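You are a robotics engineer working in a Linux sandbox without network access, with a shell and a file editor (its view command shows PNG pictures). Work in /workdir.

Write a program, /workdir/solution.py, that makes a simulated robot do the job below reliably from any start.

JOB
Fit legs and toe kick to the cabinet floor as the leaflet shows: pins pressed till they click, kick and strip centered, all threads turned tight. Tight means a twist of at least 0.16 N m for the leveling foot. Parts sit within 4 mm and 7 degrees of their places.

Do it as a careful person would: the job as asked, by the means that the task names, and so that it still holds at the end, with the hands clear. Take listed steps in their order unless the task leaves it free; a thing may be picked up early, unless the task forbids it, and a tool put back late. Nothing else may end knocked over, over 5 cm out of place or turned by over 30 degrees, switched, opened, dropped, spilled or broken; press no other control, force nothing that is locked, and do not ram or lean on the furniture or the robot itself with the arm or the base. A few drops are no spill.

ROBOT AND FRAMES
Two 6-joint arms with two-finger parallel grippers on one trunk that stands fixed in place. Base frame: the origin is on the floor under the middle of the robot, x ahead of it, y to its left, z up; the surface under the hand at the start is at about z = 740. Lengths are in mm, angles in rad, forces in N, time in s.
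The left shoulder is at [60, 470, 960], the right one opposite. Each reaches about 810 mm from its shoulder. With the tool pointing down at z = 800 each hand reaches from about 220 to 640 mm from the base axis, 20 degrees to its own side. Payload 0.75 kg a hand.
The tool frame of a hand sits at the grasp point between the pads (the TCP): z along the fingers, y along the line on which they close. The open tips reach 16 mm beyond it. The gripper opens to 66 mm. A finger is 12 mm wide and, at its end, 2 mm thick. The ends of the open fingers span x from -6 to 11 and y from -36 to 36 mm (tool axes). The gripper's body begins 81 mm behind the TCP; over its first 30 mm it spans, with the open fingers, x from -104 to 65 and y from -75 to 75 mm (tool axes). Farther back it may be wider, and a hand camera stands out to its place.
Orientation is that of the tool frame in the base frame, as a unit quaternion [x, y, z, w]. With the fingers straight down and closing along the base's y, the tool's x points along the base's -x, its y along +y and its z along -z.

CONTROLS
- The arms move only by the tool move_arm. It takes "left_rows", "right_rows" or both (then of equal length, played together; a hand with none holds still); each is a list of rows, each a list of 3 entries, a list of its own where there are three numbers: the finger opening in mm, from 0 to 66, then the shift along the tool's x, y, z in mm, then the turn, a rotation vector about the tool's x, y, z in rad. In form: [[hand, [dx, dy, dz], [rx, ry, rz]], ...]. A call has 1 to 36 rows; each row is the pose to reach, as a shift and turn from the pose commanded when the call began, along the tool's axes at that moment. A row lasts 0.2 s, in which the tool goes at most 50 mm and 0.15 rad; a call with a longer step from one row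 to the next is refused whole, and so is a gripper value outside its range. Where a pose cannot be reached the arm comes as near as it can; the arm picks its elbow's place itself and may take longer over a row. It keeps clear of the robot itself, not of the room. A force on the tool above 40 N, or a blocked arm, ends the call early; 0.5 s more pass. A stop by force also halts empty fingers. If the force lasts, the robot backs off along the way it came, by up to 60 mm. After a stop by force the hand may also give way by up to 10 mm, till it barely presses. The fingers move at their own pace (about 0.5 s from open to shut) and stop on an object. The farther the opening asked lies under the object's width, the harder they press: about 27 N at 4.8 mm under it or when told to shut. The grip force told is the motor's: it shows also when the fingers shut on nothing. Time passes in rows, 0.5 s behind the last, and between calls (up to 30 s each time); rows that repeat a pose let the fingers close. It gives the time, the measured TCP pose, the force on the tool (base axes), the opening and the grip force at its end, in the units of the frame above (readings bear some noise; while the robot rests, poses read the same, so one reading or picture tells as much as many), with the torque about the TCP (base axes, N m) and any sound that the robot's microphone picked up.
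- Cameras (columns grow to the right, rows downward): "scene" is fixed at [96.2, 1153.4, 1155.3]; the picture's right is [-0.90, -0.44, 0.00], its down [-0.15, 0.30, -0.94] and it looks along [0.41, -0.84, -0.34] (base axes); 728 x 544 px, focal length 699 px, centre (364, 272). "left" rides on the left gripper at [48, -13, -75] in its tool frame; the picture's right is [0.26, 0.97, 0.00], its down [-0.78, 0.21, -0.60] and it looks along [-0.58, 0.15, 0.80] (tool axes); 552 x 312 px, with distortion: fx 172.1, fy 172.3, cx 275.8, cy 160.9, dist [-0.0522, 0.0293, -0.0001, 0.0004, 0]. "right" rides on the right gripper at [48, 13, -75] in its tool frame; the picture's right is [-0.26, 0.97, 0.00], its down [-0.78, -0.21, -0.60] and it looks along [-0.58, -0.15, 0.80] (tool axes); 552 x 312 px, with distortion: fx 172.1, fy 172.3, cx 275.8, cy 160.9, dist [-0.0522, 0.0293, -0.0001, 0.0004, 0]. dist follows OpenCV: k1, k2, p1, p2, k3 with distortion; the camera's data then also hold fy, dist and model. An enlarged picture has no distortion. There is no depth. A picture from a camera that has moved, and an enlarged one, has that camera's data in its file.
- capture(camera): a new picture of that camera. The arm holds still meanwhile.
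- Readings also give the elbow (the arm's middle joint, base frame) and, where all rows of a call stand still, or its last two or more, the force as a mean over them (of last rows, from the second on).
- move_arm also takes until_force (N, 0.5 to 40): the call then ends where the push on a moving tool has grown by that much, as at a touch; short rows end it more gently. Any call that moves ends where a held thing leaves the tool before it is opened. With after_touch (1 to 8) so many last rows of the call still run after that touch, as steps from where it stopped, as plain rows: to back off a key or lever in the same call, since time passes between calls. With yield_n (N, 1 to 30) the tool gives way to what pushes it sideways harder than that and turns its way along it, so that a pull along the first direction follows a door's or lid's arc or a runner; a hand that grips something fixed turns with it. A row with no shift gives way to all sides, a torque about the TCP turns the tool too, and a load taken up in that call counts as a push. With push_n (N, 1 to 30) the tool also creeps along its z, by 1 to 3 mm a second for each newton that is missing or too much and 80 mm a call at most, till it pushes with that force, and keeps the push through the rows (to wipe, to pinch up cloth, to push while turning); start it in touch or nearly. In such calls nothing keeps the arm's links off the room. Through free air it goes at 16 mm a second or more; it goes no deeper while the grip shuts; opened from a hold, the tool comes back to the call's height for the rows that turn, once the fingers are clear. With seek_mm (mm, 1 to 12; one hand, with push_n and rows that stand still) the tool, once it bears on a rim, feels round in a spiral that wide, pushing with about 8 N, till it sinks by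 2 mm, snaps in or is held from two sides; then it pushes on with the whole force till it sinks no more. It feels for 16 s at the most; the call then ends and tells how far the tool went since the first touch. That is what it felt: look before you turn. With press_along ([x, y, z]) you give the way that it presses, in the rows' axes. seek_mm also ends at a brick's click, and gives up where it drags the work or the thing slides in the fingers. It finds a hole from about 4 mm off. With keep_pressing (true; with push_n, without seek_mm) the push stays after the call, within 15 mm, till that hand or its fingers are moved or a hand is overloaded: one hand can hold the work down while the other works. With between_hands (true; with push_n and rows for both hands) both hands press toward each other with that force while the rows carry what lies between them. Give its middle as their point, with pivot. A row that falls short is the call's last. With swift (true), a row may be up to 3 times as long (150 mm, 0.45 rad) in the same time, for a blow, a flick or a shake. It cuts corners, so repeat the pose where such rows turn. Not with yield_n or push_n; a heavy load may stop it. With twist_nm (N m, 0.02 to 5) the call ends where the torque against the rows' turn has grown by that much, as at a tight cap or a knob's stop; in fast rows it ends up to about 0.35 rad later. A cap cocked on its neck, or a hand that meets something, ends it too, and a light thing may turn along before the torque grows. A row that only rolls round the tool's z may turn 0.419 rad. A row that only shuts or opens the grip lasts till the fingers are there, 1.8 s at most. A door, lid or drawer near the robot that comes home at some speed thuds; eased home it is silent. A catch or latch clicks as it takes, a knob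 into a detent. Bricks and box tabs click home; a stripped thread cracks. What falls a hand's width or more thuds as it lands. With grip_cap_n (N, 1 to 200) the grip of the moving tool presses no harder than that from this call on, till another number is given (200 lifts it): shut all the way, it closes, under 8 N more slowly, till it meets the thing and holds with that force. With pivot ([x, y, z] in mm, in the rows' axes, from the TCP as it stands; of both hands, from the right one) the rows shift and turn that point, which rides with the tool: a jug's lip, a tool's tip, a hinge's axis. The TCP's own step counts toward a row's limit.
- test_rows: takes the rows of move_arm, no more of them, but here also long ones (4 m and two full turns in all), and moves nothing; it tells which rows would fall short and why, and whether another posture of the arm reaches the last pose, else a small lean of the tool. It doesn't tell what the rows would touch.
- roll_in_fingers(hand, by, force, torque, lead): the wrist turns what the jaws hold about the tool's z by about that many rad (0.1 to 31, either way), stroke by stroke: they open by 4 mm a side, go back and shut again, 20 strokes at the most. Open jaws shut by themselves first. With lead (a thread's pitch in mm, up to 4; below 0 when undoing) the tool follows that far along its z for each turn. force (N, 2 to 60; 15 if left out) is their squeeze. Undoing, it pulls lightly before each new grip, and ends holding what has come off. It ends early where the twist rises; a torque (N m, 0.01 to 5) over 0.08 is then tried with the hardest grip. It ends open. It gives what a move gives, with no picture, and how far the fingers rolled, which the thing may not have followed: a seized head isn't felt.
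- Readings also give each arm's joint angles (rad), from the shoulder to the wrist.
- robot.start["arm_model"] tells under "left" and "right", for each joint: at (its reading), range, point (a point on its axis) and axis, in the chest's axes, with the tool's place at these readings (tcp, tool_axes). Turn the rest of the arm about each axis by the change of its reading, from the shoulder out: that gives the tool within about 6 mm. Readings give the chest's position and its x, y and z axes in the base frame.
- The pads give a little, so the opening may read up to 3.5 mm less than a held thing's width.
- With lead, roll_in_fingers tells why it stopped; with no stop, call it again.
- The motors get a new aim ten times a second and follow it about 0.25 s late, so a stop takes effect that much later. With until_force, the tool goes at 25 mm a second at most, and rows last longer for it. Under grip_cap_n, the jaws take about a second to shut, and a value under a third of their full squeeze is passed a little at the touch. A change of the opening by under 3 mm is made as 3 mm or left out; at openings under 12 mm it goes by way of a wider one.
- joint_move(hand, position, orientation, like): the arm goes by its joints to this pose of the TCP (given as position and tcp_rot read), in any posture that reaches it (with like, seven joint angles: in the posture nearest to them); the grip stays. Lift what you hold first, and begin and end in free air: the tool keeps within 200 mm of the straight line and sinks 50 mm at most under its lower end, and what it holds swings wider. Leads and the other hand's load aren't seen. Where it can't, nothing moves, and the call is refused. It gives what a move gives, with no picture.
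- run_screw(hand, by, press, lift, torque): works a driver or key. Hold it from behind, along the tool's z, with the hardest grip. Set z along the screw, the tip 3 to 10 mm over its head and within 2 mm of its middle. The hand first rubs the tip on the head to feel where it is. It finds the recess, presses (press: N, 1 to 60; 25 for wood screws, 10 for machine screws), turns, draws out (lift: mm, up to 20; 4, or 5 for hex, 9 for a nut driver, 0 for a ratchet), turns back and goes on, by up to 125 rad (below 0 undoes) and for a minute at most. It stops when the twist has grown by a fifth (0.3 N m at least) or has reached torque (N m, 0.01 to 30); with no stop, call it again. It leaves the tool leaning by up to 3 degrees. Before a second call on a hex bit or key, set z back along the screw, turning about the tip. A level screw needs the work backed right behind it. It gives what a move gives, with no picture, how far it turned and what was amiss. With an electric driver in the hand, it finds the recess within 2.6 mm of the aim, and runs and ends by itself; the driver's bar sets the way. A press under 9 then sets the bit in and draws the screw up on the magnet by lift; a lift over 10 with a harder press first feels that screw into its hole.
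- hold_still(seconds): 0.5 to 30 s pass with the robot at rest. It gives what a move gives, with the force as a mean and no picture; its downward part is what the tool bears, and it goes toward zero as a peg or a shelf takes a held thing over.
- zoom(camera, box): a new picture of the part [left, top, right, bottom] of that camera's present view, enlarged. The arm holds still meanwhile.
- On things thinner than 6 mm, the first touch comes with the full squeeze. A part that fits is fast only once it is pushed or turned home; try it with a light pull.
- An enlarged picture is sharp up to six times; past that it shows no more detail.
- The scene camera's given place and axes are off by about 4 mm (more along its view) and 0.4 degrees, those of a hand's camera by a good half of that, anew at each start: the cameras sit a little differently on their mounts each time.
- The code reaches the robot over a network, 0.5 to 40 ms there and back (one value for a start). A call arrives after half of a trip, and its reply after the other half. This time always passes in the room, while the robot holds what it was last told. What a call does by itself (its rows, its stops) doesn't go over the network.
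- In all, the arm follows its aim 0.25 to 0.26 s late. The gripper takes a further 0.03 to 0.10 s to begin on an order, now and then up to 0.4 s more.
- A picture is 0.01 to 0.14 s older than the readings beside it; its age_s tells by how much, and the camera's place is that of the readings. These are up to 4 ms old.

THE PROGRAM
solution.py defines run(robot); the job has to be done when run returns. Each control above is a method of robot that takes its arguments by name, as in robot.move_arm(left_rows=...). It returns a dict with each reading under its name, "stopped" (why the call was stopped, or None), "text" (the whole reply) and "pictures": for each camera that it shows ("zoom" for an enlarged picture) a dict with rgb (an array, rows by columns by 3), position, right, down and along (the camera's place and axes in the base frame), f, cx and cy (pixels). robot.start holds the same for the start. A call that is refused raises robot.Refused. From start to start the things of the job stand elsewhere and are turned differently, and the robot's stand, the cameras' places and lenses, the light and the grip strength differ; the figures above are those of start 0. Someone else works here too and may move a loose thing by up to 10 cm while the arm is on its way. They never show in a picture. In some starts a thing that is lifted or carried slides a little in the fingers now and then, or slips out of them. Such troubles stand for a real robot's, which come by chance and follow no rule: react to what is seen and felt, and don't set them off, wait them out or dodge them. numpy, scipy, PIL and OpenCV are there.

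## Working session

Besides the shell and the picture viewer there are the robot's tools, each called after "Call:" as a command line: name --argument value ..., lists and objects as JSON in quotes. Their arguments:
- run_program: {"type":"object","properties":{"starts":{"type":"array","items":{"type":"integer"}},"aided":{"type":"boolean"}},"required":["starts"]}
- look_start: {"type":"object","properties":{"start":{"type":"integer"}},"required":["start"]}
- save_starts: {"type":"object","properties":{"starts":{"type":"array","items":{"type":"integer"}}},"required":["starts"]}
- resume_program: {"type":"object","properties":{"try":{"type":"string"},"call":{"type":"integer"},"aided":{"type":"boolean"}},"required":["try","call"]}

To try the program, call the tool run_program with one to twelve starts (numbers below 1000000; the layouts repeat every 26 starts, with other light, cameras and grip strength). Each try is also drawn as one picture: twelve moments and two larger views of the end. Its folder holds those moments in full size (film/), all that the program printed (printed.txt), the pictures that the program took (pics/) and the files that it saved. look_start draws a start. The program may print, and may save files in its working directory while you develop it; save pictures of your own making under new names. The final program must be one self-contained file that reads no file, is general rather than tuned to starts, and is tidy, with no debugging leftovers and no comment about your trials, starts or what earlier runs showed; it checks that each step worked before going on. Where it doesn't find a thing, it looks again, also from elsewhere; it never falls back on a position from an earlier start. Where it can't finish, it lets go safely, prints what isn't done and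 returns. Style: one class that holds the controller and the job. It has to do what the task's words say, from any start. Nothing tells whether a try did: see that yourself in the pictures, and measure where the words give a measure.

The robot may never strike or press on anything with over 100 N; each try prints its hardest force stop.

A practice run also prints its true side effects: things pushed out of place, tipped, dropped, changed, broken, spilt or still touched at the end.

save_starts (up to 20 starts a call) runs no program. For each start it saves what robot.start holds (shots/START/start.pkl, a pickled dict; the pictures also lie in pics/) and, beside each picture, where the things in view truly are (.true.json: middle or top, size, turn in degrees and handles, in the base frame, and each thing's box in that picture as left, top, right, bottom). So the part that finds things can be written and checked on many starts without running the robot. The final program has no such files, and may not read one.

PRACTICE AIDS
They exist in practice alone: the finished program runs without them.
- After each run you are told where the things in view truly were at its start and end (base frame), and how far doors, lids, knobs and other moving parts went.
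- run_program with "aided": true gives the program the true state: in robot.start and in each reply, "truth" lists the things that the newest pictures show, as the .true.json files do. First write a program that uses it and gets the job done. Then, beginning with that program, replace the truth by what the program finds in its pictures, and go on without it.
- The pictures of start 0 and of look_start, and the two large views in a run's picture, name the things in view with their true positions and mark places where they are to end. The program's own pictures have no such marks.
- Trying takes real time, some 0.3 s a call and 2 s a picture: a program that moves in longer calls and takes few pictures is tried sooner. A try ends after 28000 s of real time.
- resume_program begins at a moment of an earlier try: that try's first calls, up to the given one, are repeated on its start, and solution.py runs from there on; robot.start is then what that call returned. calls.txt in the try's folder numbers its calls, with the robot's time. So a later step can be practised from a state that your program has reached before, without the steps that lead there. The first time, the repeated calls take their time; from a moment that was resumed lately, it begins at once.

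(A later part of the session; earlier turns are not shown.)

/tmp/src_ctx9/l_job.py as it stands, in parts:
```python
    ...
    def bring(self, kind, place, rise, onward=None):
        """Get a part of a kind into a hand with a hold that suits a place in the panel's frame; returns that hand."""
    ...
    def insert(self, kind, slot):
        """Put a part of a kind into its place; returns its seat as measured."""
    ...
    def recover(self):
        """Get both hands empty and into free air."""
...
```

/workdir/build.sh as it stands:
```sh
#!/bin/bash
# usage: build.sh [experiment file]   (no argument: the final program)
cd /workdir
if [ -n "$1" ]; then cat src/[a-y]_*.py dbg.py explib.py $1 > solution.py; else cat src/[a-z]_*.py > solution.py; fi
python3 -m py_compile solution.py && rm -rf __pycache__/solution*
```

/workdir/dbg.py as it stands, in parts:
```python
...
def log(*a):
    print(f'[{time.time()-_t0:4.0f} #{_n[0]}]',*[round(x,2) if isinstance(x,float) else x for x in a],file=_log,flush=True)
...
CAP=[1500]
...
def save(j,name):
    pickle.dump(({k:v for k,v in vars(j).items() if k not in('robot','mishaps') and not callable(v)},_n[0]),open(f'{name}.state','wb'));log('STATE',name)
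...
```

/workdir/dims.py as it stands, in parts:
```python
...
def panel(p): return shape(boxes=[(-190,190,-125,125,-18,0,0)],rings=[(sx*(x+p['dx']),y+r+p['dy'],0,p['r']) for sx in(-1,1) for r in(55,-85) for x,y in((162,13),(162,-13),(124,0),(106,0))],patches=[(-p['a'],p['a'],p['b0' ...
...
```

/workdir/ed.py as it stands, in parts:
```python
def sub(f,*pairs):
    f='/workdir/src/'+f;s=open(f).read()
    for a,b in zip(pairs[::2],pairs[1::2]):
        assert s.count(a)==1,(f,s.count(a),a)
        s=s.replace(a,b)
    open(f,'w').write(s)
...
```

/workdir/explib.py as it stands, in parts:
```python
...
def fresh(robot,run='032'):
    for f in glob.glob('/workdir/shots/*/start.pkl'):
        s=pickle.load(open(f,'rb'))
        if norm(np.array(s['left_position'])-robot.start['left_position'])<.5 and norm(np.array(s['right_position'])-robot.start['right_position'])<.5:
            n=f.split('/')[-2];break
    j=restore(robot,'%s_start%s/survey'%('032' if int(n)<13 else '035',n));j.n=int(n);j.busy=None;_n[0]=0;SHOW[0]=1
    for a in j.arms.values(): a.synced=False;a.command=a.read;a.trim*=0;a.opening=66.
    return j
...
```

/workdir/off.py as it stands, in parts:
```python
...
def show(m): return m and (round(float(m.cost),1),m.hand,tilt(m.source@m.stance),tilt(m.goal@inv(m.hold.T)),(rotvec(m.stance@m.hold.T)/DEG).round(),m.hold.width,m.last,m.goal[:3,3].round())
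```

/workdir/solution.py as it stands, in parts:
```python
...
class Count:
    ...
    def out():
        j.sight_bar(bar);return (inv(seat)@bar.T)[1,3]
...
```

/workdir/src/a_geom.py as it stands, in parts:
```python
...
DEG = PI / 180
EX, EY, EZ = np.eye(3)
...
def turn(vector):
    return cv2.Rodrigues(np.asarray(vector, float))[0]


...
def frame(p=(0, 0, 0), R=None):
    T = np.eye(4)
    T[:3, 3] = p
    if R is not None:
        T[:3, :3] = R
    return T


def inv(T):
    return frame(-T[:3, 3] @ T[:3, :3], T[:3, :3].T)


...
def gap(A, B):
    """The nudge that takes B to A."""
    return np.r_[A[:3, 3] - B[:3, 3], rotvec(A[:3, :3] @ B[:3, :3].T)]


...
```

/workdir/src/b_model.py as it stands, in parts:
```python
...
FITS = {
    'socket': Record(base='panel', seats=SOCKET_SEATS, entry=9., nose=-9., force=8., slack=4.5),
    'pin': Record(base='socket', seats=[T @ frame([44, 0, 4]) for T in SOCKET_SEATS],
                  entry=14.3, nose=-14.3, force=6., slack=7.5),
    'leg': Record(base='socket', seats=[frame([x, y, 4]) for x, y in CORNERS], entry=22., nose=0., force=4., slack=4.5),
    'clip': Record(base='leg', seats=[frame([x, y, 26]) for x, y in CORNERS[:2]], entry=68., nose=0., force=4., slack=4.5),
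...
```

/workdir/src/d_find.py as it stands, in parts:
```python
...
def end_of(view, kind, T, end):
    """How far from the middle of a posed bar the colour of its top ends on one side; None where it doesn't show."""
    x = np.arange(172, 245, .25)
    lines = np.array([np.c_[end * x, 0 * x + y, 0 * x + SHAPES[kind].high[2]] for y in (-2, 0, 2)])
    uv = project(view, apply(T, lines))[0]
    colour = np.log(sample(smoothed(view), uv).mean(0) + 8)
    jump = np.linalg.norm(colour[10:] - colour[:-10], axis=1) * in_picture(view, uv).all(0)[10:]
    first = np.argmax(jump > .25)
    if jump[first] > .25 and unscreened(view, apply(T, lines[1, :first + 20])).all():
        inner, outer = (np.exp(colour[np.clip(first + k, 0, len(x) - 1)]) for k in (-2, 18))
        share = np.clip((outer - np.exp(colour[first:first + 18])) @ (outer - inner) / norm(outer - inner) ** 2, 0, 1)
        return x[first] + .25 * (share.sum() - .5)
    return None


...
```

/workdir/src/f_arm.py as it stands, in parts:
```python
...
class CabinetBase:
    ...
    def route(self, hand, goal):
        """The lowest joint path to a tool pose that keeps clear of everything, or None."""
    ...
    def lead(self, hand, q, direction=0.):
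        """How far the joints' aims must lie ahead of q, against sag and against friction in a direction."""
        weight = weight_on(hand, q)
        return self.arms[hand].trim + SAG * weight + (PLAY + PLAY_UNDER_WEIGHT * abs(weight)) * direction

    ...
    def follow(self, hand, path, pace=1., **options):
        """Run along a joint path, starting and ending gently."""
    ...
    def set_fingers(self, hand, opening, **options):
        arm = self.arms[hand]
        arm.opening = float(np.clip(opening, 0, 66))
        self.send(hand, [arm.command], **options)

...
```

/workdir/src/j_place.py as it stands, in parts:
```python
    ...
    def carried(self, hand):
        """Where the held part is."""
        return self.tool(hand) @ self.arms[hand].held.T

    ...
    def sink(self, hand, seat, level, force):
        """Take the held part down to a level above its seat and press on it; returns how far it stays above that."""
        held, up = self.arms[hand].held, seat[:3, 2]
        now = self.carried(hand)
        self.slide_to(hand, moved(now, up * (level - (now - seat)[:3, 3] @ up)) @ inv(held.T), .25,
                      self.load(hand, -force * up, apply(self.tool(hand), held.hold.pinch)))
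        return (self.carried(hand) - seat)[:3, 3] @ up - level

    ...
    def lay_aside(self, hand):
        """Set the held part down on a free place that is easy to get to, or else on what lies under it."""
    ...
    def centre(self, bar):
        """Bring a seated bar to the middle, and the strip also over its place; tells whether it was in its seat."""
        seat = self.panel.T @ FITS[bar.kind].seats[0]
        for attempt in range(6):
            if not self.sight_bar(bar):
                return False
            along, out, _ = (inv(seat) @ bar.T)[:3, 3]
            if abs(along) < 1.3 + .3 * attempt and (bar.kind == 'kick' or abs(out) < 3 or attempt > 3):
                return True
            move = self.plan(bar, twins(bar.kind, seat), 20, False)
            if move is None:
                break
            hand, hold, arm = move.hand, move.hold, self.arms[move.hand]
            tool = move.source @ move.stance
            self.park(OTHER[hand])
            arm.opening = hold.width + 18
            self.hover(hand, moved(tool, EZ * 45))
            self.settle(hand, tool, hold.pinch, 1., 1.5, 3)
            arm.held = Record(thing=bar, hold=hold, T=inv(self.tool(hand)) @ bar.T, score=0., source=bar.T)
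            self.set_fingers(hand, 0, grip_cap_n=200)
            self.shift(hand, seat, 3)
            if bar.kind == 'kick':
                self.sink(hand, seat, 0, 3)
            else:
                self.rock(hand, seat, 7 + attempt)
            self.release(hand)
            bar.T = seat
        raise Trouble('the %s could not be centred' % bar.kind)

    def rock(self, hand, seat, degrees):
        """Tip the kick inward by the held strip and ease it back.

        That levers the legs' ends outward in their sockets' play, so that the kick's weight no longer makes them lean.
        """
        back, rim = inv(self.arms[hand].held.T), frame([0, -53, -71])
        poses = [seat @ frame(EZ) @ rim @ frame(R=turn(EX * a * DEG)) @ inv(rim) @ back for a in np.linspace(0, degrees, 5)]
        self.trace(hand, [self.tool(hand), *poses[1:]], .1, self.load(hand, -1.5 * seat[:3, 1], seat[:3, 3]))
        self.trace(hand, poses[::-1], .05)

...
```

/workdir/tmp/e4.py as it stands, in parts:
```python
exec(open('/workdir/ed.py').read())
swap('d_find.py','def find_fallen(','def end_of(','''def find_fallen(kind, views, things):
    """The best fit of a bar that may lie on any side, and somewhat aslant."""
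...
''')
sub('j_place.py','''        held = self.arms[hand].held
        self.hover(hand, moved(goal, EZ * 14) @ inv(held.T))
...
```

View /workdir/tmp/ke.png

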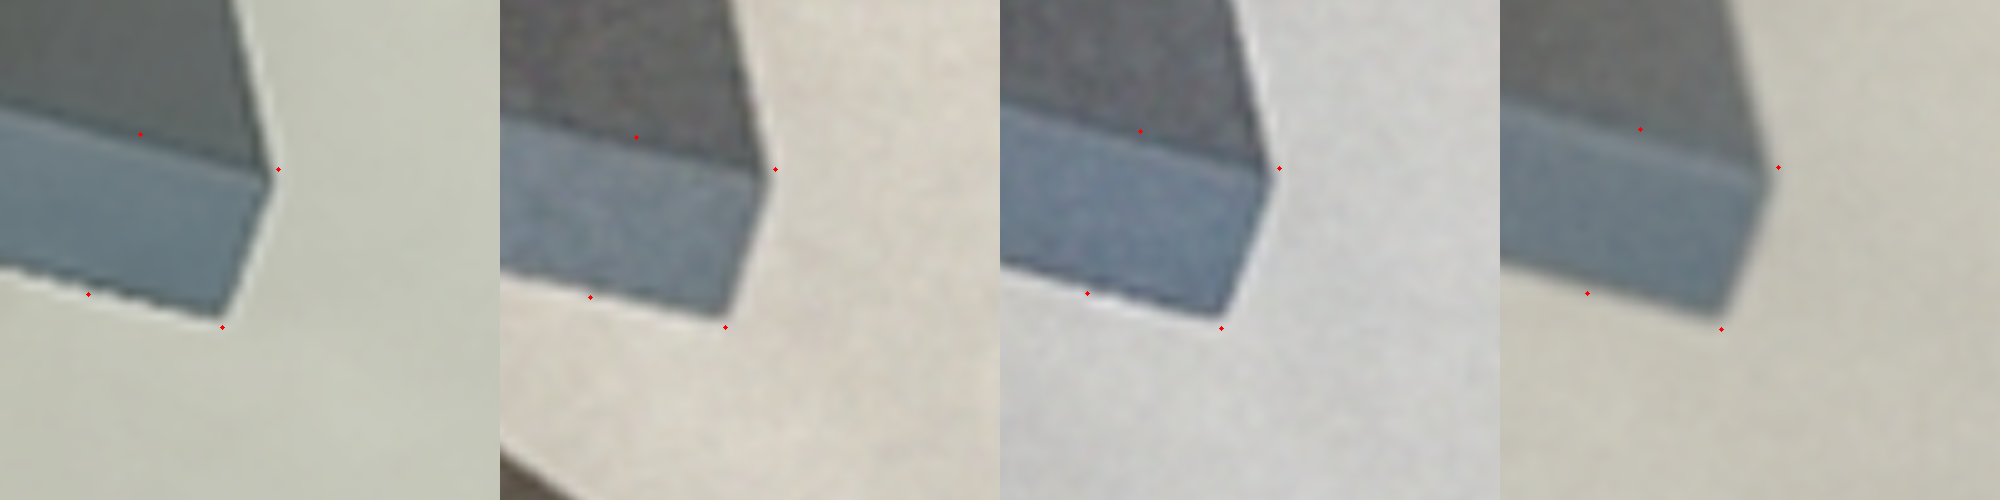

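```bash
cd /workdir; cat > /tmp/e3.py <<'E'
import sys;sys.path.insert(0,'/workdir')
from ed import *
sub('j_place.py',"""            along, out, _ = (inv(seat) @ bar.T)[:3, 3]
            if abs(along) < 1.3 + .3 * attempt and (bar.kind == 'kick' or abs(out) < 3 or attempt > 3):
                return True
""","""            along, out, up, lean, _, _ = gap(inv(seat) @ bar.T, frame())
            square = abs(out) < 2.7 + .2 * attempt and up < 2.5 and abs(lean) < 5 * DEG
            if abs(along) < 1.3 + .3 * attempt and (bar.kind == 'kick' or square or attempt > 4):
                return True
""","""            if bar.kind == 'kick':
                self.sink(hand, seat, 0, 3)
            else:
                self.rock(hand, seat, 7 + attempt)
""","""            level = self.sink(hand, seat, 0, 3)
            if bar.kind == 'strip':
                self.rock(hand, seat @ frame(EZ * (level + 1.5)), 7 + attempt / 2)
""","frame([0, -53, -71])","frame([0, -25, -71])","seat @ frame(EZ) @ rim","seat @ rim",
"back, rim = inv","back, pivot = inv","seat @ rim @ frame(R=turn(EX * a * DEG)) @ inv(rim)","seat @ pivot @ frame(R=turn(EX * a * DEG)) @ inv(pivot)")
sub('d_find.py','''"""How far from the middle of a posed bar the colour of its top ends on one side; None where it doesn't show."""''','''"""How far from the middle of a posed bar its top ends on one side, its rounding included; None where it doesn't show."""''',
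"return x[first] + .25 * (share.sum() - .5)","return x[first] + .25 * share.sum() + .55")
E
python3 /tmp/e3.py; sed -i 's/            square = abs(out)/            true = abs(out)/; s/or square or attempt/or true or attempt/' src/j_place.py
for r in runs/039_*; do echo == $r; grep -E "TROUBLE|rediscover|ASIDE|follow_panel|MAKE" $r/log.txt | cut -c1-170 | awk '!s[substr($0,index($0,"#"))]++' | head -14; done
```

```text
== runs/039_start11
== runs/039_start12
[ 750 #146] rediscover socket [271.9 310.5 757.5]
[6615 #885] TROUBLE RuntimeError('the left hand was stopped on its way') travel:1107 < hover:1561 < aim:1703 < hook:1768 < insert:2099
[6630 #890] rediscover strip [357.   44.2 767.1]
[6897 #950] rediscover strip [437.2 702.  750.3]
[6986 #975] MAKE ROOM strip
[6986 #975] TROUBLE RuntimeError('no hand can bring a strip to its place') make_room:2074
== runs/039_start13
[3014 #506] MAKE ROOM clip
[3160 #535] TROUBLE RuntimeError('the clip does not lie in the fingers as it should') measure_held:1618 < sight_held:1624 < pick:1651
[3160 #535] ASIDE clip
== runs/039_start14
[2478 #398] TROUBLE RuntimeError('the right hand was stopped on its way') travel:1107 < hover:1561 < put_down:1824 < bring:2060 < insert:2101
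[2497 #403] rediscover leg [ 296.7 -299.3  754. ]
[2498 #403] MAKE ROOM leg
[2498 #403] TROUBLE RuntimeError('no hand can bring a leg to its place') make_room:2074
== runs/039_start20
== runs/039_start21
== runs/039_start22
[5236 #794] TROUBLE RuntimeError('no free way for the left hand') travel:1101 < hover:1561 < hook:1777 < insert:2099
[5236 #794] ASIDE kick
[5351 #811] TROUBLE RuntimeError('no free way for the left hand') travel:1101 < hover:1561 < aim:1703 < hook:1768 < insert:2099
[5351 #811] ASIDE kick
[5485 #830] TROUBLE RuntimeError('no free way for the left hand') travel:1101 < hover:1561 < hook:1777 < insert:2099
[5485 #830] ASIDE kick
[5643 #851] TROUBLE RuntimeError('no free way for the left hand') travel:1101 < hover:1561 < hook:1777 < insert:2099
[5643 #851] ASIDE kick
== runs/039_start43
== runs/039_start44
[ 589 #111] rediscover socket [542.6 435.  757.5]
== runs/039_start8
[1126 #237] TROUBLE RuntimeError('a pin was not found') rediscover:1337 < loose:1307 < bring:2046 < insert:2101
[1342 #301] TROUBLE RuntimeError('a pin was not found') rediscover:1337 < loose:1307 < bring:2046 < insert:2101
[1536 #365] TROUBLE RuntimeError('a pin was not found') rediscover:1337 < loose:1307 < bring:2046 < insert:2101
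[1760 #429] TROUBLE RuntimeError('a pin was not found') rediscover:1337 < loose:1307 < bring:2046 < insert:2101
[1982 #493] TROUBLE RuntimeError('a pin was not found') rediscover:1337 < loose:1307 < bring:2046 < insert:2101
[2186 #557] TROUBLE RuntimeError('a pin was not found') rediscover:1337 < loose:1307 < bring:2046 < insert:2101
[2360 #621] TROUBLE RuntimeError('a pin was not found') rediscover:1337 < loose:1307 < bring:2046 < insert:2101
[2533 #685] TROUBLE RuntimeError('a pin was not found') rediscover:1337 < loose:1307 < bring:2046 < insert:2101
```

```bash
cd /workdir; sed -i 's/            true = abs(out)/            aligned = abs(out)/; s/or true or attempt/or aligned or attempt/' src/j_place.py; sed -n '/#14[0-9]\]/,/#19[0-9]\]/p' runs/039_start8/log.txt | cut -c1-180 | head -30; echo; sed -n '/STEP leg 0/,/#403/p' runs/039_start14/log.txt | cut -c1-180;  echo; sed -n '/MAKE ROOM/,/DONE clip/p' runs/039_start13/log.txt | cut -c1-180; for r in runs/03[25]_*; do echo $r $(grep -E "TROUBLE|rediscover" $r/log.txt | sed -E "s/.*(TROUBLE [A-Za-z]*\(.([^)]*).\)|(rediscover [a-z]*)).*/\2\3/" | uniq -c | head -5 | tr -s ' \n' ' '); done
```

```text
[ 730 #140]   sink 0.0 0.26 [ 1.6  0.9  0.3  0.   0.3 -0.3] [-1.8  0.7 10.5]
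[ 742 #144]   fit socket 0.81 312 [ 1.2  0.6 -0.  -0.  -0.4 -0.3] sd [1 1 2 2 2 1]
[ 742 #144] DONE socket 2 clock 210.7
[ 742 #144] STATE socket2
[ 742 #144] STEP socket 3
[ 742 #144] PICK socket [666. 402. 758.] left cost 1.12 last True tilt 10 10 swing [-0.  0. -0.] w 36.9 to [260.  -3. 758.]
[ 755 #147]   fit socket 0.77 331 [ 1.1 -0.6  1.2 -0.3 -0.1  0.3] sd [1 1 2 2 2 1]
[ 762 #149] settle [-0.3 -0.2  1.5] trim [-1. -3. -2. -1.  3.  2.]
[ 774 #152]   fit socket 0.74 297 [ 0.1  0.1 -0.3  0.2 -0.2  0.7] sd [1 0 1 1 2 1]
[ 814 #156]   fit socket 0.72 292 [-0.1 -0.  -0.2 -0.1 -0.3 -0.1] sd [1 1 2 2 3 1]
[ 826 #159] settle [ 1. -1. -0.] trim [ 0.  4. -3.  0.  3.  1.]
[ 828 #160]   fit panel 0.5 470 [-0.6 -1.6  1.7 -0.   0.  -0.3] sd [ 8 18  9  0  1  1]
[ 852 #163]   peck False [0. 0.] [-0.3 -1.3  5.6]
[ 864 #165]   peck True [-0.3  0.5] [ 0.7  1.  -8. ]
[ 871 #166]   sink 0.0 -0.31 [-0.7  0.6 -0.3  0.3  0.2 -0.3] [ 0.   1.2 10.5]
[ 885 #170]   fit socket 0.71 284 [-0.7 -0.3 -0.1  0.3 -0.  -0.2] sd [1 1 2 2 2 2]
[ 885 #170] DONE socket 3 clock 247.8
[ 885 #170] STATE socket3
[ 885 #170] STEP pin 0
[ 887 #170] PICK pin [290. 610. 748.] left cost 9.79 last True tilt 40 50 swing [-0. -0. -0.] w 16.0 to [393. 257. 762.]
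[ 918 #174]   fit pin 0.05 98 [-0.5 -1.   0.5 -0.  -0.  -1.4] sd [1 2 9 6 7 8]
[ 934 #178] STATE sweep0178
[ 958 #186] STATE sweep0186
[1048 #214] STATE sweep0214
[1124 #237] STATE sweep0237
[1126 #237] TROUBLE RuntimeError('a pin was not found') rediscover:1337 < loose:1307 < bring:2046 < insert:2101
[1126 #237] RECOVER [('left', 0.0, False), ('right', 0.0, False)]
[1149 #242] STATE sweep0242
[1176 #250] STATE sweep0250
[1265 #278] STATE sweep0278

[2444 #389] STEP leg 0
[2445 #389] PICK leg [ 394. -323.  791.] right cost 3.24 last False tilt 10 10 swing [-0.  0. -0.] w 28.0 to [350.  50. 758.]
[2461 #393]   fit leg 0.55 169 [-2.4 -0.6 -3.  -0.2  0.5  1.1] sd [2 3 4 2 2 4]
[2464 #394] settle [ 1.3  0.1 -0. ] trim [ 3.  1. -2. -5. -0.  8.]
[2473 #397]   fit leg 0.67 181 [-1.1  1.1 -1.2 -1.  -0.  -0.1] sd [2 2 2 2 2 3]
[2478 #398] TEXT move_arm stopped in row 5 (right hand): the held thing left the tool; the commanded pose is now the measured one
[2478 #398] TROUBLE RuntimeError('the right hand was stopped on its way') travel:1107 < hover:1561 < put_down:1824 < bring:2060 < insert:2101
[2478 #398] RECOVER [('left', 26.4, False), ('right', 0.0, True)]
[2489 #403] STATE sweep0403

[3014 #506] MAKE ROOM clip
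[3014 #506] PICK kick [593.  38. 786.] left cost 7.55 last True tilt 27 25 swing [-10.  -0.  -0.] w 12.0 to [600. 425. 740.]
[3028 #509]   fit kick 0.86 110 [-3.3  0.2  0.1  0.2  0.2 -0. ] sd [ 5 43 11  4  4  1]
[3041 #512] settle [-0.9  2.3 -2.3] trim [ 1. -2. -2. -0.  1.  4.]
[3051 #515]   fit kick 0.66 34 [ 0.6  0.5  1.5 -0.5 -0.1  0.2] sd [19  5 10  5  5  5]
[3098 #518]   fit kick 0.9 31 [ 0.   0.1  0.  -0.1  0.   0.1] sd [19  6 10  6  5  5]
[3118 #524] PICK clip [657.  84. 754.] left cost 25.36 last False tilt 35 30 swing [-4. 18. 24.] w 37.0 to [312.  29. 758.]
[3137 #528]   fit clip 0.73 328 [-2.   0.3 -0.3  0.1 -0.1  0.2] sd [1 1 1 2 2 1]
[3149 #531] settle [-5.6 -2.4 -5.1] trim [11. 11. 14.  2.  2. -4.]
[3159 #534]   fit clip 0.22 249 [-0.1  0.5  5.4  1.  -0.6  0.9] sd [2 2 3 4 2 2]
[3160 #535] TROUBLE RuntimeError('the clip does not lie in the fingers as it should') measure_held:1618 < sight_held:1624 < pick:1651
[3160 #535] RECOVER [('left', 38.2, True), ('right', 37.4, False)]
[3160 #535] ASIDE clip
[3211 #541] PICK clip [401.  18. 772.] right cost 2.75 last True tilt 10 10 swing [ 0.  0. -0.] w 37.0 to [ 392. -117.  784.]
[3235 #545]   fit clip 0.76 258 [-1.  -4.7 -1.   0.1 -0.1 -0.6] sd [1 2 2 3 3 1]
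[3238 #546] settle [1.  1.1 0.3] trim [ 0. -1.  5.  0. -8.  3.]
[3259 #549]   fit clip 0.76 299 [ 0.2 -0.3 -1.6 -0.2  0.3 -1.3] sd [1 1 1 3 1 1]
[3281 #552]   fit clip 0.73 299 [-0.  -0.  -0.1  0.1 -0.3  0.1] sd [1 1 1 3 1 2]
[3294 #555] settle [ 0.1  1.3 -0.5] trim [-0. -1.  7. -2. -7.  3.]
[3296 #556]   fit leg 0.0 0 [0. 0. 0. 0. 0. 0.] sd [30 30 30  2  2  2]
[3313 #558]   peck True [0. 0.] [ 0.8  0.2 -9. ]
[3322 #559]   sink 55.0 -3.24 [ 0.4 -0.8 51.8 -0.2 -0.2 -0.2] [1.3 0.4 3. ]
[3343 #560]   sink 0.0 -0.56 [ 1.6  0.8 -0.6  0.3 -0.8 -0.4] [-1.9 -2.9 10.4]
[3361 #564]   fit clip 0.68 197 [-0.   0.3 -0.7  0.3 -0.4 -0.3] sd [1 2 3 4 2 2]
[3366 #566] DONE clip 1 clock 820.5
runs/032_start0 1 the socket does not lie in the fingers as it should 2 the leg does not lie in the fingers as it should
runs/032_start1 1 the leg is not at its place 7 the left hand cannot reach its aim
runs/032_start10 7 the left hand cannot reach its aim
runs/032_start2 2 a pin did not click 4 a pin was not found
runs/032_start3 1 rediscover socket 1 the strip did not go in
runs/032_start4 1 the pin did not go down 1 no free way for the left hand
runs/032_start5 1 rediscover foot 1 the left hand was stopped on its way 1 rediscover kick
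runs/032_start6 1 the left hand was stopped on its way
runs/032_start7 1 rediscover socket 1 the fingers missed the socket 1 no free way for the left hand
runs/032_start9 2 the left hand cannot reach its aim 1 rediscover foot 1 a foot was not found 2 rediscover foot 3 no hand can bring a foot to its place
runs/035_start13 8 no hand can bring a clip to its place
runs/035_start14 1 the pin did not go in 1 rediscover foot 7 no hand can bring a foot to its place
runs/035_start15 1 rediscover clip 1 the kick has slid in the fingers
runs/035_start16 1 the kick has slid in the fingers
runs/035_start17 1 the right hand was stopped on its way 1 rediscover pin 1 a pin did not click 1 rediscover pin
runs/035_start18 1 rediscover foot 3 the kick has slid in the fingers
runs/035_start19 1 rediscover foot 1 the kick has slid in the fingers
runs/035_start20 9 no free way for the left hand
runs/035_start21 7 the socket was not seen where it should be
runs/035_start22 1 the kick has slid in the fingers 8 rediscover kick 1 the kick could not be taken 8 rediscover kick 1 the kick could not be taken
```

```bash
cd /workdir; ls shots; cat > exp.py <<'E'
def drop(j,hand,goal,rng):
    arm=j.arms[hand];path=[q+j.lead(hand,q) for q in j.route(hand,goal@inv(arm.held.T))]
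    k=int(rng.integers(1,len(path)));j.follow(hand,path[:k],.6);arm.opening=66.;j.follow(hand,path[k:k+3],.6);j.set_fingers(hand,0)
    log('DROPPED',arm.held.thing.kind,j.carried(hand)[:3,3])
def run(robot):
    j=fresh(robot);rng=np.random.default_rng(j.n);CAP[0]=330;SHOW[0]=0
    kinds=['socket','pin','leg','clip','foot'];kinds=kinds[j.n%5:]+kinds[:j.n%5];out=[]
    try:
      for kind in kinds:
        if _n[0]>260: break
        way=FITS[kind];place=way.seats[rng.integers(len(way.seats))];j.busy=None;j.lost=[];j.deadline=j.clock+700;dropped=None;log('STEP',kind)
        for attempt in range(5):
            try:
                if attempt: j.recover()
                hand=j.bring(kind,place,way.entry+30)
                if dropped is None:
                    drop(j,hand,j.panel.T@place@frame(EZ*(way.entry+20)),rng);dropped=_n[0];continue
                out.append('%s ok %d'%(kind,_n[0]-dropped));j.lay_aside(hand);break
            except j.mishaps as e:
                log('FAIL',repr(e));last=str(e)
                if 'not found' in last or 'no hand can' in last: out.append('%s FAIL %s'%(kind,last[:25]));j.recover();break
        else: out.append('%s FAIL5 %s'%(kind,last[:25]));j.recover()
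        save(j,kind+'end')
    finally: print('; '.join(out))
E
./build.sh exp.py; python3 lint.py | grep -v "field unused"
```

```text
0
1
10
11
12
13
14
15
16
17
18
19
2
20
21
22
3
4
5
6
7
8
9
longest line 135
```

Call:
run_program --starts '[0,1,2,3,4,5,6,7,18,19]'

```text
start 0: the program ran to its end; ended at 275 s after 150 calls; force stops 0; side effects: none; picture: runs/041_start0/film.png
truly, at the start (base frame, mm): cabinet floor panel middle [410.0, 203.0, 749.0], turned -94.0 degrees; leg socket middle [308.0, 474.0, 757.0], turned 5.0 degrees; square leg middle [484.0, -93.0, 791.0], turned -161.0 degrees; leg socket middle [422.0, 544.0, 757.0], turned 14.0 degrees; square leg middle [633.0, -152.0, 791.0], turned 103.0 degrees; leg socket middle [519.0, 468.0, 757.0], turned 13.0 degrees; square leg middle [473.0, -192.0, 791.0], turned -84.0 degrees; leg socket middle [630.0, 665.0, 757.0], turned 98.0 degrees; square leg middle [590.0, -90.0, 791.0], turned -6.0 degrees; toe kick clip middle [723.0, 585.0, 754.0], turned -84.0 degrees; toe kick clip middle [583.0, 562.0, 754.0], turned -179.0 degrees; toe kick middle [649.0, 125.0, 786.0], turned -84.0 degrees; sealing strip middle [577.0, 203.0, 748.0], turned -90.0 degrees; locking pin middle [521.0, 545.0, 748.0], turned -152.0 degrees; leveling foot middle [551.0, -169.0, 752.0], turned -69.0 degrees; locking pin middle [680.0, 464.0, 748.0], turned -171.0 degrees
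truly, at the end (base frame, mm): cabinet floor panel middle [410.0, 203.0, 749.0], turned -94.0 degrees; leg socket middle [308.0, 474.0, 757.0], turned 5.0 degrees; square leg middle [454.0, -80.0, 791.0], turned -14.0 degrees; leg socket middle [422.0, 543.0, 757.0], turned 14.0 degrees; square leg middle [633.0, -152.0, 791.0], turned 103.0 degrees; leg socket middle [448.0, 177.0, 775.0], turned -15.0 degrees; square leg middle [473.0, -192.0, 791.0], turned -84.0 degrees; leg socket middle [630.0, 665.0, 757.0], turned 98.0 degrees; square leg middle [590.0, -90.0, 791.0], turned -6.0 degrees; toe kick clip middle [723.0, 585.0, 754.0], turned -84.0 degrees; toe kick clip middle [625.0, 531.0, 754.0], turned -30.0 degrees; toe kick middle [649.0, 125.0, 786.0], turned -84.0 degrees; sealing strip middle [577.0, 203.0, 748.0], turned -90.0 degrees; locking pin middle [521.0, 545.0, 748.0], turned -152.0 degrees; leveling foot middle [551.0, -169.0, 752.0], turned -69.0 degrees; locking pin middle [680.0, 464.0, 748.0], turned -171.0 degrees
socket ok 11; pin FAIL no hand can bring a pin t; leg ok 26; clip ok 18; foot ok 11

start 1: the program crashed; ended at 329 s after 164 calls; force stops 0; side effects: leg socket3 is still touched; picture: runs/041_start1/film.png
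truly, at the start (base frame, mm): cabinet floor panel middle [422.0, 205.0, 749.0], turned -88.0 degrees; leg socket middle [402.0, 460.0, 757.0], turned -21.0 degrees; square leg middle [394.0, -70.0, 791.0], turned 114.0 degrees; leg socket middle [359.0, 543.0, 757.0], turned 3.0 degrees; square leg middle [584.0, -63.0, 791.0], turned 178.0 degrees; leg socket middle [504.0, 455.0, 757.0], turned 90.0 degrees; square leg middle [467.0, -218.0, 791.0], turned -145.0 degrees; leg socket middle [486.0, 550.0, 757.0], turned 9.0 degrees; square leg middle [600.0, -250.0, 791.0], turned 86.0 degrees; toe kick clip middle [657.0, 567.0, 754.0], turned 8.0 degrees; toe kick clip middle [679.0, 480.0, 754.0], turned 62.0 degrees; toe kick middle [641.0, 180.0, 786.0], turned -96.0 degrees; sealing strip middle [578.0, 200.0, 748.0], turned -90.0 degrees; locking pin middle [442.0, 699.0, 748.0], turned -142.0 degrees; leveling foot middle [661.0, -112.0, 752.0], turned 152.0 degrees; locking pin middle [610.0, 665.0, 748.0], turned -22.0 degrees
truly, at the end (base frame, mm): cabinet floor panel middle [422.0, 206.0, 749.0], turned -88.0 degrees; leg socket middle [402.0, 460.0, 757.0], turned -21.0 degrees; square leg middle [367.0, 124.0, 809.0], turned 74.0 degrees; leg socket middle [359.0, 543.0, 757.0], turned 3.0 degrees; square leg middle [584.0, -63.0, 791.0], turned 178.0 degrees; leg socket middle [504.0, 455.0, 757.0], turned 90.0 degrees; square leg middle [467.0, -218.0, 791.0], turned -145.0 degrees; leg socket middle [486.0, 550.0, 788.0], turned 10.0 degrees; square leg middle [600.0, -250.0, 791.0], turned 86.0 degrees; toe kick clip middle [657.0, 567.0, 754.0], turned 8.0 degrees; toe kick clip middle [494.0, 346.0, 772.0], turned 151.0 degrees;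 toe kick middle [641.0, 180.0, 786.0], turned -96.0 degrees; sealing strip middle [578.0, 200.0, 748.0], turned -90.0 degrees; locking pin middle [390.0, 44.0, 766.0], turned 112.0 degrees; leveling foot middle [661.0, -112.0, 752.0], turned 152.0 degrees; locking pin middle [610.0, 665.0, 748.0], turned -22.0 degrees
pin ok 30; leg ok 13; clip ok 12; foot ok 13
Traceback (most recent call last):
  File "solution.py", line 2379, in run
    drop(j,hand,j.panel.T@place@frame(EZ*(way.entry+20)),rng);dropped=_n[0];continue
    ~~~~^^^^^^^^^^^^^^^^^^^^^^^^^^^^^^^^^^^^^^^^^^^^^^^^^^^^^
  File "solution.py", line 2364, in drop
    arm=j.arms[hand];path=[q+j.lead(hand,q) for q in j.route(hand,goal@inv(arm.held.T))]
                                                     ~~~~~~~^^^^^^^^^^^^^^^^^^^^^^^^^^^
TypeError: 'NoneType' object is not iterable

start 2: the program ran to its end; ended at 393 s after 172 calls; force stops 0; side effects: none; picture: runs/041_start2/film.png
truly, at the start (base frame, mm): cabinet floor panel middle [415.0, 100.0, 749.0], turned -90.0 degrees; leg socket middle [368.0, 367.0, 757.0], turned 3.0 degrees; square leg middle [489.0, -175.0, 791.0], turned -22.0 degrees; leg socket middle [554.0, 592.0, 757.0], turned -174.0 degrees; square leg middle [317.0, -272.0, 791.0], turned -134.0 degrees; leg socket middle [480.0, 373.0, 757.0], turned 60.0 degrees; square leg middle [561.0, -158.0, 791.0], turned 25.0 degrees; leg socket middle [716.0, 232.0, 757.0], turned -91.0 degrees; square leg middle [499.0, -240.0, 791.0], turned -93.0 degrees; toe kick clip middle [565.0, 382.0, 754.0], turned -90.0 degrees; toe kick clip middle [664.0, 411.0, 754.0], turned 110.0 degrees; toe kick middle [631.0, 123.0, 786.0], turned -89.0 degrees; sealing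 strip middle [578.0, 85.0, 748.0], turned -91.0 degrees; locking pin middle [290.0, 362.0, 748.0], turned 155.0 degrees; leveling foot middle [571.0, -229.0, 752.0], turned -113.0 degrees; locking pin middle [566.0, 466.0, 748.0], turned 42.0 degrees
truly, at the end (base frame, mm): cabinet floor panel middle [415.0, 100.0, 749.0], turned -90.0 degrees; leg socket middle [368.0, 367.0, 757.0], turned 3.0 degrees; square leg middle [463.0, -216.0, 754.0], turned -4.0 degrees; leg socket middle [554.0, 592.0, 757.0], turned -174.0 degrees; square leg middle [317.0, -272.0, 791.0], turned -134.0 degrees; leg socket middle [581.0, 386.0, 757.0], turned 20.0 degrees; square leg middle [561.0, -158.0, 791.0], turned 25.0 degrees; leg socket middle [716.0, 232.0, 757.0], turned -91.0 degrees; square leg middle [499.0, -240.0, 791.0], turned -93.0 degrees; toe kick clip middle [450.0, 241.0, 772.0], turned 150.0 degrees; toe kick clip middle [664.0, 411.0, 754.0], turned 110.0 degrees; toe kick middle [631.0, 123.0, 786.0], turned -89.0 degrees; sealing strip middle [578.0, 85.0, 748.0], turned -91.0 degrees; locking pin middle [290.0, 362.0, 748.0], turned 155.0 degrees; leveling foot middle [571.0, -229.0, 752.0], turned -113.0 degrees; locking pin middle [399.0, 71.0, 766.0], turned 105.0 degrees
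leg FAIL5 all the input arrays must; clip ok 11; foot ok 11; socket FAIL no hand can bring a socke; pin ok 13

start 3: the program ran to its end; ended at 431 s after 225 calls; force stops 0; side effects: none; picture: runs/041_start3/film.png
truly, at the start (base frame, mm): cabinet floor panel middle [408.0, 102.0, 749.0], turned -94.0 degrees; leg socket middle [307.0, 358.0, 757.0], turned -12.0 degrees; square leg middle [315.0, -163.0, 791.0], turned -155.0 degrees; leg socket middle [344.0, 426.0, 757.0], turned 1.0 degrees; square leg middle [510.0, -146.0, 791.0], turned 163.0 degrees; leg socket middle [487.0, 373.0, 757.0], turned -37.0 degrees; square leg middle [504.0, -284.0, 791.0], turned -51.0 degrees; leg socket middle [463.0, 632.0, 757.0], turned 22.0 degrees; square leg middle [298.0, -260.0, 791.0], turned -24.0 degrees; toe kick clip middle [679.0, 465.0, 754.0], turned 158.0 degrees; toe kick clip middle [724.0, 341.0, 754.0], turned -5.0 degrees; toe kick middle [660.0, 89.0, 786.0], turned -91.0 degrees; sealing strip middle [607.0, 170.0, 748.0], turned -90.0 degrees; locking pin middle [578.0, 636.0, 748.0], turned -171.0 degrees; leveling foot middle [439.0, -429.0, 752.0], turned -22.0 degrees; locking pin middle [447.0, 478.0, 748.0], turned -154.0 degrees
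truly, at the end (base frame, mm): cabinet floor panel middle [408.0, 102.0, 749.0], turned -94.0 degrees; leg socket middle [352.0, 251.0, 775.0], turned -60.0 degrees; square leg middle [401.0, 49.0, 809.0], turned 45.0 degrees; leg socket middle [344.0, 426.0, 757.0], turned 1.0 degrees; square leg middle [510.0, -146.0, 791.0], turned 163.0 degrees; leg socket middle [473.0, 354.0, 760.0], turned -21.0 degrees; square leg middle [504.0, -284.0, 791.0], turned -51.0 degrees; leg socket middle [496.0, 303.0, 764.0], turned -68.0 degrees; square leg middle [298.0, -260.0, 791.0], turned -24.0 degrees; toe kick clip middle [352.0, -26.0, 772.0], turned -45.0 degrees; toe kick clip middle [724.0, 341.0, 754.0], turned -5.0 degrees; toe kick middle [660.0, 89.0, 786.0], turned -91.0 degrees; sealing strip middle [607.0, 170.0, 748.0], turned -90.0 degrees; locking pin middle [502.0, 123.0, 766.0], turned 138.0 degrees; leveling foot middle [439.0, -429.0, 752.0], turned -22.0 degrees; locking pin middle [447.0, 478.0, 748.0], turned -154.0 degrees
clip ok 12; foot ok 12; socket ok 11; pin ok 19; leg ok 42

start 4: the program ran to its end; ended at 739 s after 295 calls; force stops 6, the hardest at 40 N; side effects: none; picture: runs/041_start4/film.png
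truly, at the start (base frame, mm): cabinet floor panel middle [403.0, 222.0, 749.0], turned -91.0 degrees; leg socket middle [343.0, 455.0, 757.0], turned 0.0 degrees; square leg middle [519.0, -29.0, 791.0], turned 89.0 degrees; leg socket middle [476.0, 679.0, 757.0], turned -175.0 degrees; square leg middle [293.0, -148.0, 791.0], turned -33.0 degrees; leg socket middle [460.0, 514.0, 757.0], turned -98.0 degrees; square leg middle [463.0, -111.0, 791.0], turned 107.0 degrees; leg socket middle [558.0, 467.0, 757.0], turned -1.0 degrees; square leg middle [287.0, -250.0, 791.0], turned -126.0 degrees; toe kick clip middle [700.0, 370.0, 754.0], turned -16.0 degrees; toe kick clip middle [619.0, 575.0, 754.0], turned 174.0 degrees; toe kick middle [630.0, 223.0, 786.0], turned -94.0 degrees; sealing strip middle [572.0, 230.0, 748.0], turned -92.0 degrees; locking pin middle [665.0, 480.0, 748.0], turned 142.0 degrees; leveling foot middle [449.0, -286.0, 752.0], turned -171.0 degrees; locking pin middle [324.0, 684.0, 748.0], turned -180.0 degrees
truly, at the end (base frame, mm): cabinet floor panel middle [356.0, 152.0, 749.0], turned -86.0 degrees; leg socket middle [343.0, 455.0, 757.0], turned 0.0 degrees; square leg middle [519.0, -31.0, 791.0], turned 95.0 degrees; leg socket middle [476.0, 679.0, 757.0], turned -175.0 degrees; square leg middle [293.0, -148.0, 791.0], turned -33.0 degrees; leg socket middle [405.0, 205.0, 775.0], turned -131.0 degrees; square leg middle [476.0, -177.0, 791.0], turned 149.0 degrees; leg socket middle [552.0, 490.0, 757.0], turned 41.0 degrees; square leg middle [287.0, -250.0, 791.0], turned -126.0 degrees; toe kick clip middle [700.0, 370.0, 754.0], turned -16.0 degrees; toe kick clip middle [555.0, 432.0, 761.0], turned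 -37.0 degrees; toe kick middle [483.0, 549.0, 780.0], turned 180.0 degrees; sealing strip middle [572.0, 229.0, 748.0], turned -92.0 degrees; leveling foot middle [449.0, -286.0, 752.0], turned -171.0 degrees; locking pin middle [324.0, 684.0, 748.0], turned -180.0 degrees; leveling foot middle [360.0, -142.0, 752.0], turned -169.0 degrees
foot ok 11; socket ok 12; pin ok 80; leg ok 35; clip FAIL no hand can bring a clip

start 5: the program ran to its end; ended at 795 s after 331 calls; force stops 0; side effects: none; picture: runs/041_start5/film.png
truly, at the start (base frame, mm): cabinet floor panel middle [391.0, 88.0, 749.0], turned -92.0 degrees; leg socket middle [602.0, 614.0, 757.0], turned 65.0 degrees; square leg middle [370.0, -358.0, 791.0], turned 57.0 degrees; leg socket middle [452.0, 371.0, 757.0], turned -5.0 degrees; square leg middle [474.0, -249.0, 791.0], turned -98.0 degrees; leg socket middle [549.0, 385.0, 757.0], turned -83.0 degrees; square leg middle [520.0, -296.0, 791.0], turned -89.0 degrees; leg socket middle [310.0, 584.0, 757.0], turned -157.0 degrees; square leg middle [434.0, -159.0, 791.0], turned 14.0 degrees; toe kick clip middle [658.0, 373.0, 754.0], turned 79.0 degrees; toe kick clip middle [772.0, 413.0, 754.0], turned 88.0 degrees; toe kick middle [635.0, 99.0, 786.0], turned -90.0 degrees; sealing strip middle [550.0, 65.0, 748.0], turned -90.0 degrees; locking pin middle [371.0, 421.0, 748.0], turned 120.0 degrees; leveling foot middle [317.0, -192.0, 752.0], turned -123.0 degrees; locking pin middle [320.0, 345.0, 748.0], turned -6.0 degrees
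truly, at the end (base frame, mm): cabinet floor panel middle [391.0, 88.0, 749.0], turned -92.0 degrees; leg socket middle [397.0, 280.0, 771.0], turned -74.0 degrees; square leg middle [370.0, -358.0, 791.0], turned 57.0 degrees; leg socket middle [452.0, 371.0, 757.0], turned -5.0 degrees; square leg middle [474.0, -249.0, 791.0], turned -98.0 degrees; leg socket middle [549.0, 385.0, 757.0], turned -83.0 degrees; square leg middle [520.0, -296.0, 791.0], turned -89.0 degrees; leg socket middle [310.0, 584.0, 757.0], turned -157.0 degrees; square leg middle [444.0, -10.0, 809.0], turned -76.0 degrees; toe kick clip middle [342.0, 80.0, 772.0], turned -62.0 degrees; toe kick clip middle [772.0, 413.0, 754.0], turned 88.0 degrees; toe kick middle [640.0, -1.0, 759.0], turned -70.0 degrees; sealing strip middle [535.0, 2.0, 748.0], turned -89.0 degrees; locking pin middle [371.0, 421.0, 748.0], turned 120.0 degrees; leveling foot middle [317.0, -192.0, 752.0], turned -123.0 degrees; locking pin middle [366.0, -8.0, 766.0], turned 104.0 degrees
call cap
socket FAIL a socket was not found; pin ok 24; leg ok 28

start 6: the program ran to its end; ended at 648 s after 331 calls; force stops 0; side effects: none; picture: runs/041_start6/film.png
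truly, at the start (base frame, mm): cabinet floor panel middle [413.0, 179.0, 749.0], turned -94.0 degrees; leg socket middle [316.0, 439.0, 757.0], turned -71.0 degrees; square leg middle [409.0, -200.0, 791.0], turned 141.0 degrees; leg socket middle [553.0, 707.0, 757.0], turned -21.0 degrees; square leg middle [293.0, -67.0, 791.0], turned 137.0 degrees; leg socket middle [419.0, 438.0, 757.0], turned -4.0 degrees; square leg middle [647.0, -84.0, 791.0], turned -72.0 degrees; leg socket middle [635.0, 547.0, 757.0], turned -95.0 degrees; square leg middle [593.0, -135.0, 791.0], turned 164.0 degrees; toe kick clip middle [459.0, 689.0, 754.0], turned -151.0 degrees; toe kick clip middle [550.0, 503.0, 754.0], turned 127.0 degrees; toe kick middle [643.0, 192.0, 786.0], turned -89.0 degrees; sealing strip middle [581.0, 256.0, 748.0], turned 89.0 degrees; locking pin middle [549.0, 572.0, 748.0], turned -37.0 degrees; leveling foot middle [682.0, -235.0, 752.0], turned -26.0 degrees; locking pin middle [602.0, 638.0, 748.0], turned -146.0 degrees
truly, at the end (base frame, mm): cabinet floor panel middle [413.0, 179.0, 749.0], turned -94.0 degrees; leg socket middle [316.0, 439.0, 757.0], turned -71.0 degrees; square leg middle [409.0, -200.0, 791.0], turned 141.0 degrees; leg socket middle [553.0, 707.0, 757.0], turned -21.0 degrees; square leg middle [345.0, 131.0, 772.0], turned 32.0 degrees; leg socket middle [419.0, 438.0, 757.0], turned -4.0 degrees; square leg middle [647.0, -84.0, 791.0], turned -72.0 degrees; leg socket middle [635.0, 547.0, 757.0], turned -95.0 degrees; square leg middle [593.0, -135.0, 791.0], turned 164.0 degrees; toe kick clip middle [328.0, 49.0, 772.0], turned 135.0 degrees; toe kick clip middle [546.0, 469.0, 754.0], turned 149.0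 degrees; toe kick middle [643.0, 192.0, 786.0], turned -89.0 degrees; sealing strip middle [581.0, 256.0, 748.0], turned 89.0 degrees; locking pin middle [545.0, 659.0, 748.0], turned -25.0 degrees; leveling foot middle [682.0, -235.0, 752.0], turned -26.0 degrees; locking pin middle [445.0, 11.0, 764.0], turned -6.0 degrees
call cap
pin ok 14; leg FAIL5 all the input arrays must; clip ok 45

start 7: the program ran to its end; ended at 540 s after 331 calls; force stops 0; side effects: none; picture: runs/041_start7/film.png
truly, at the start (base frame, mm): cabinet floor panel middle [374.0, 137.0, 749.0], turned -91.0 degrees; leg socket middle [272.0, 455.0, 757.0], turned -110.0 degrees; square leg middle [399.0, -229.0, 791.0], turned 40.0 degrees; leg socket middle [356.0, 628.0, 757.0], turned -14.0 degrees; square leg middle [394.0, -104.0, 791.0], turned 143.0 degrees; leg socket middle [652.0, 284.0, 757.0], turned 68.0 degrees; square leg middle [588.0, -73.0, 791.0], turned -27.0 degrees; leg socket middle [444.0, 476.0, 757.0], turned -23.0 degrees; square leg middle [300.0, -107.0, 791.0], turned 106.0 degrees; toe kick clip middle [639.0, 393.0, 754.0], turned -60.0 degrees; toe kick clip middle [569.0, 568.0, 754.0], turned -176.0 degrees; toe kick middle [578.0, 154.0, 786.0], turned -91.0 degrees; sealing strip middle [528.0, 150.0, 748.0], turned -90.0 degrees; locking pin middle [430.0, 659.0, 748.0], turned 139.0 degrees; leveling foot middle [307.0, -236.0, 752.0], turned 131.0 degrees; locking pin middle [357.0, 393.0, 748.0], turned -92.0 degrees
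truly, at the end (base frame, mm): cabinet floor panel middle [374.0, 137.0, 749.0], turned -91.0 degrees; leg socket middle [272.0, 455.0, 757.0], turned -110.0 degrees; square leg middle [399.0, -229.0, 791.0], turned 40.0 degrees; leg socket middle [356.0, 628.0, 757.0], turned -14.0 degrees; square leg middle [332.0, -47.0, 809.0], turned 109.0 degrees; leg socket middle [652.0, 284.0, 757.0], turned 68.0 degrees; square leg middle [588.0, -73.0, 791.0], turned -27.0 degrees; leg socket middle [444.0, 476.0, 757.0], turned -23.0 degrees; square leg middle [300.0, -107.0, 791.0], turned 106.0 degrees; toe kick clip middle [639.0, 393.0, 754.0], turned -60.0 degrees; toe kick clip middle [569.0, 568.0, 754.0], turned -176.0 degrees; toe kick middle [578.0, 154.0, 786.0], turned -91.0 degrees; sealing strip middle [528.0, 150.0, 748.0], turned -90.0 degrees; locking pin middle [430.0, 659.0, 748.0], turned 139.0 degrees; leveling foot middle [307.0, -236.0, 752.0], turned 131.0 degrees; locking pin middle [357.0, 393.0, 748.0], turned -92.0 degrees
call cap

start 18: the program ran to its end; ended at 680 s after 278 calls; force stops 0; side effects: none; picture: runs/041_start18/film.png
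truly, at the start (base frame, mm): cabinet floor panel middle [415.0, 100.0, 749.0], turned -90.0 degrees; leg socket middle [307.0, 358.0, 757.0], turned 91.0 degrees; square leg middle [455.0, -171.0, 791.0], turned 165.0 degrees; leg socket middle [342.0, 452.0, 757.0], turned -5.0 degrees; square leg middle [537.0, -181.0, 791.0], turned 158.0 degrees; leg socket middle [565.0, 370.0, 757.0], turned 123.0 degrees; square leg middle [418.0, -412.0, 791.0], turned 78.0 degrees; leg socket middle [697.0, 246.0, 757.0], turned -89.0 degrees; square leg middle [664.0, -185.0, 791.0], turned 84.0 degrees; toe kick clip middle [341.0, 635.0, 754.0], turned 146.0 degrees; toe kick clip middle [508.0, 617.0, 754.0], turned 61.0 degrees; toe kick middle [643.0, 73.0, 786.0], turned -90.0 degrees; sealing strip middle [582.0, 118.0, 748.0], turned -90.0 degrees; locking pin middle [680.0, 448.0, 748.0], turned 6.0 degrees; leveling foot middle [582.0, -295.0, 752.0], turned -4.0 degrees; locking pin middle [638.0, 528.0, 748.0], turned 141.0 degrees
truly, at the end (base frame, mm): cabinet floor panel middle [415.0, 100.0, 749.0], turned -90.0 degrees; leg socket middle [307.0, 358.0, 757.0], turned 91.0 degrees; square leg middle [455.0, -171.0, 791.0], turned 165.0 degrees; leg socket middle [342.0, 452.0, 757.0], turned -5.0 degrees; square leg middle [537.0, -181.0, 791.0], turned 158.0 degrees; leg socket middle [563.0, 259.0, 762.0], turned 96.0 degrees; square leg middle [418.0, -412.0, 791.0], turned 78.0 degrees; leg socket middle [697.0, 246.0, 757.0], turned -89.0 degrees; square leg middle [664.0, -185.0, 791.0], turned 84.0 degrees; toe kick clip middle [402.0, 3.0, 772.0], turned -15.0 degrees; toe kick clip middle [508.0, 617.0, 754.0], turned 61.0 degrees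; toe kick middle [643.0, 73.0, 786.0], turned -90.0 degrees; sealing strip middle [584.0, 117.0, 748.0], turned -90.0 degrees; locking pin middle [680.0, 448.0, 748.0], turned 6.0 degrees; leveling foot middle [582.0, -295.0, 752.0], turned -4.0 degrees; locking pin middle [638.0, 528.0, 748.0], turned 141.0 degrees
clip ok 33; foot ok 11; socket FAIL no hand can bring a socke; pin ok 11

start 19: the program ran to its end; ended at 584 s after 255 calls; force stops 1, the hardest at 40 N; side effects: leg clip1 on the floor; picture: runs/041_start19/film.png
truly, at the start (base frame, mm): cabinet floor panel middle [397.0, 141.0, 749.0], turned -93.0 degrees; leg socket middle [304.0, 418.0, 757.0], turned -8.0 degrees; square leg middle [442.0, -213.0, 791.0], turned 104.0 degrees; leg socket middle [309.0, 493.0, 757.0], turned 3.0 degrees; square leg middle [404.0, -278.0, 791.0], turned -3.0 degrees; leg socket middle [432.0, 413.0, 757.0], turned 49.0 degrees; square leg middle [585.0, -129.0, 791.0], turned -163.0 degrees; leg socket middle [716.0, 539.0, 757.0], turned 35.0 degrees; square leg middle [520.0, -108.0, 791.0], turned -162.0 degrees; toe kick clip middle [591.0, 466.0, 754.0], turned 107.0 degrees; toe kick clip middle [451.0, 709.0, 754.0], turned -84.0 degrees; toe kick middle [644.0, 112.0, 786.0], turned -90.0 degrees; sealing strip middle [707.0, 193.0, 748.0], turned 92.0 degrees; locking pin middle [464.0, 627.0, 748.0], turned -45.0 degrees; leveling foot middle [579.0, -364.0, 752.0], turned 124.0 degrees; locking pin middle [446.0, 488.0, 748.0], turned -110.0 degrees
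truly, at the end (base frame, mm): cabinet floor panel middle [397.0, 141.0, 749.0], turned -93.0 degrees; leg socket middle [304.0, 418.0, 757.0], turned -8.0 degrees; square leg middle [436.0, -105.0, 791.0], turned 74.0 degrees; leg socket middle [469.0, 44.0, 775.0], turned 149.0 degrees; square leg middle [404.0, -278.0, 791.0], turned -3.0 degrees; leg socket middle [432.0, 413.0, 757.0], turned 49.0 degrees; square leg middle [585.0, -129.0, 791.0], turned -163.0 degrees; leg socket middle [716.0, 539.0, 757.0], turned 35.0 degrees; square leg middle [520.0, -108.0, 791.0], turned -162.0 degrees; toe kick clip middle [591.0, 466.0, 754.0], turned 107.0 degrees; toe kick clip middle [77.0, -661.0, 14.0], turned 179.0 degrees; toe kick middle [565.0, 195.0, 780.0], turned -91.0 degrees; sealing strip middle [707.0, 193.0, 748.0], turned 92.0 degrees; locking pin middle [464.0, 627.0, 748.0], turned -45.0 degrees; leveling foot middle [339.0, 146.0, 770.0], turned 126.0 degrees; locking pin middle [446.0, 488.0, 748.0], turned -110.0 degrees
foot ok 12; socket ok 11; pin FAIL no hand can bring a pin t; leg ok 19; clip FAIL no hand can bring a clip
```

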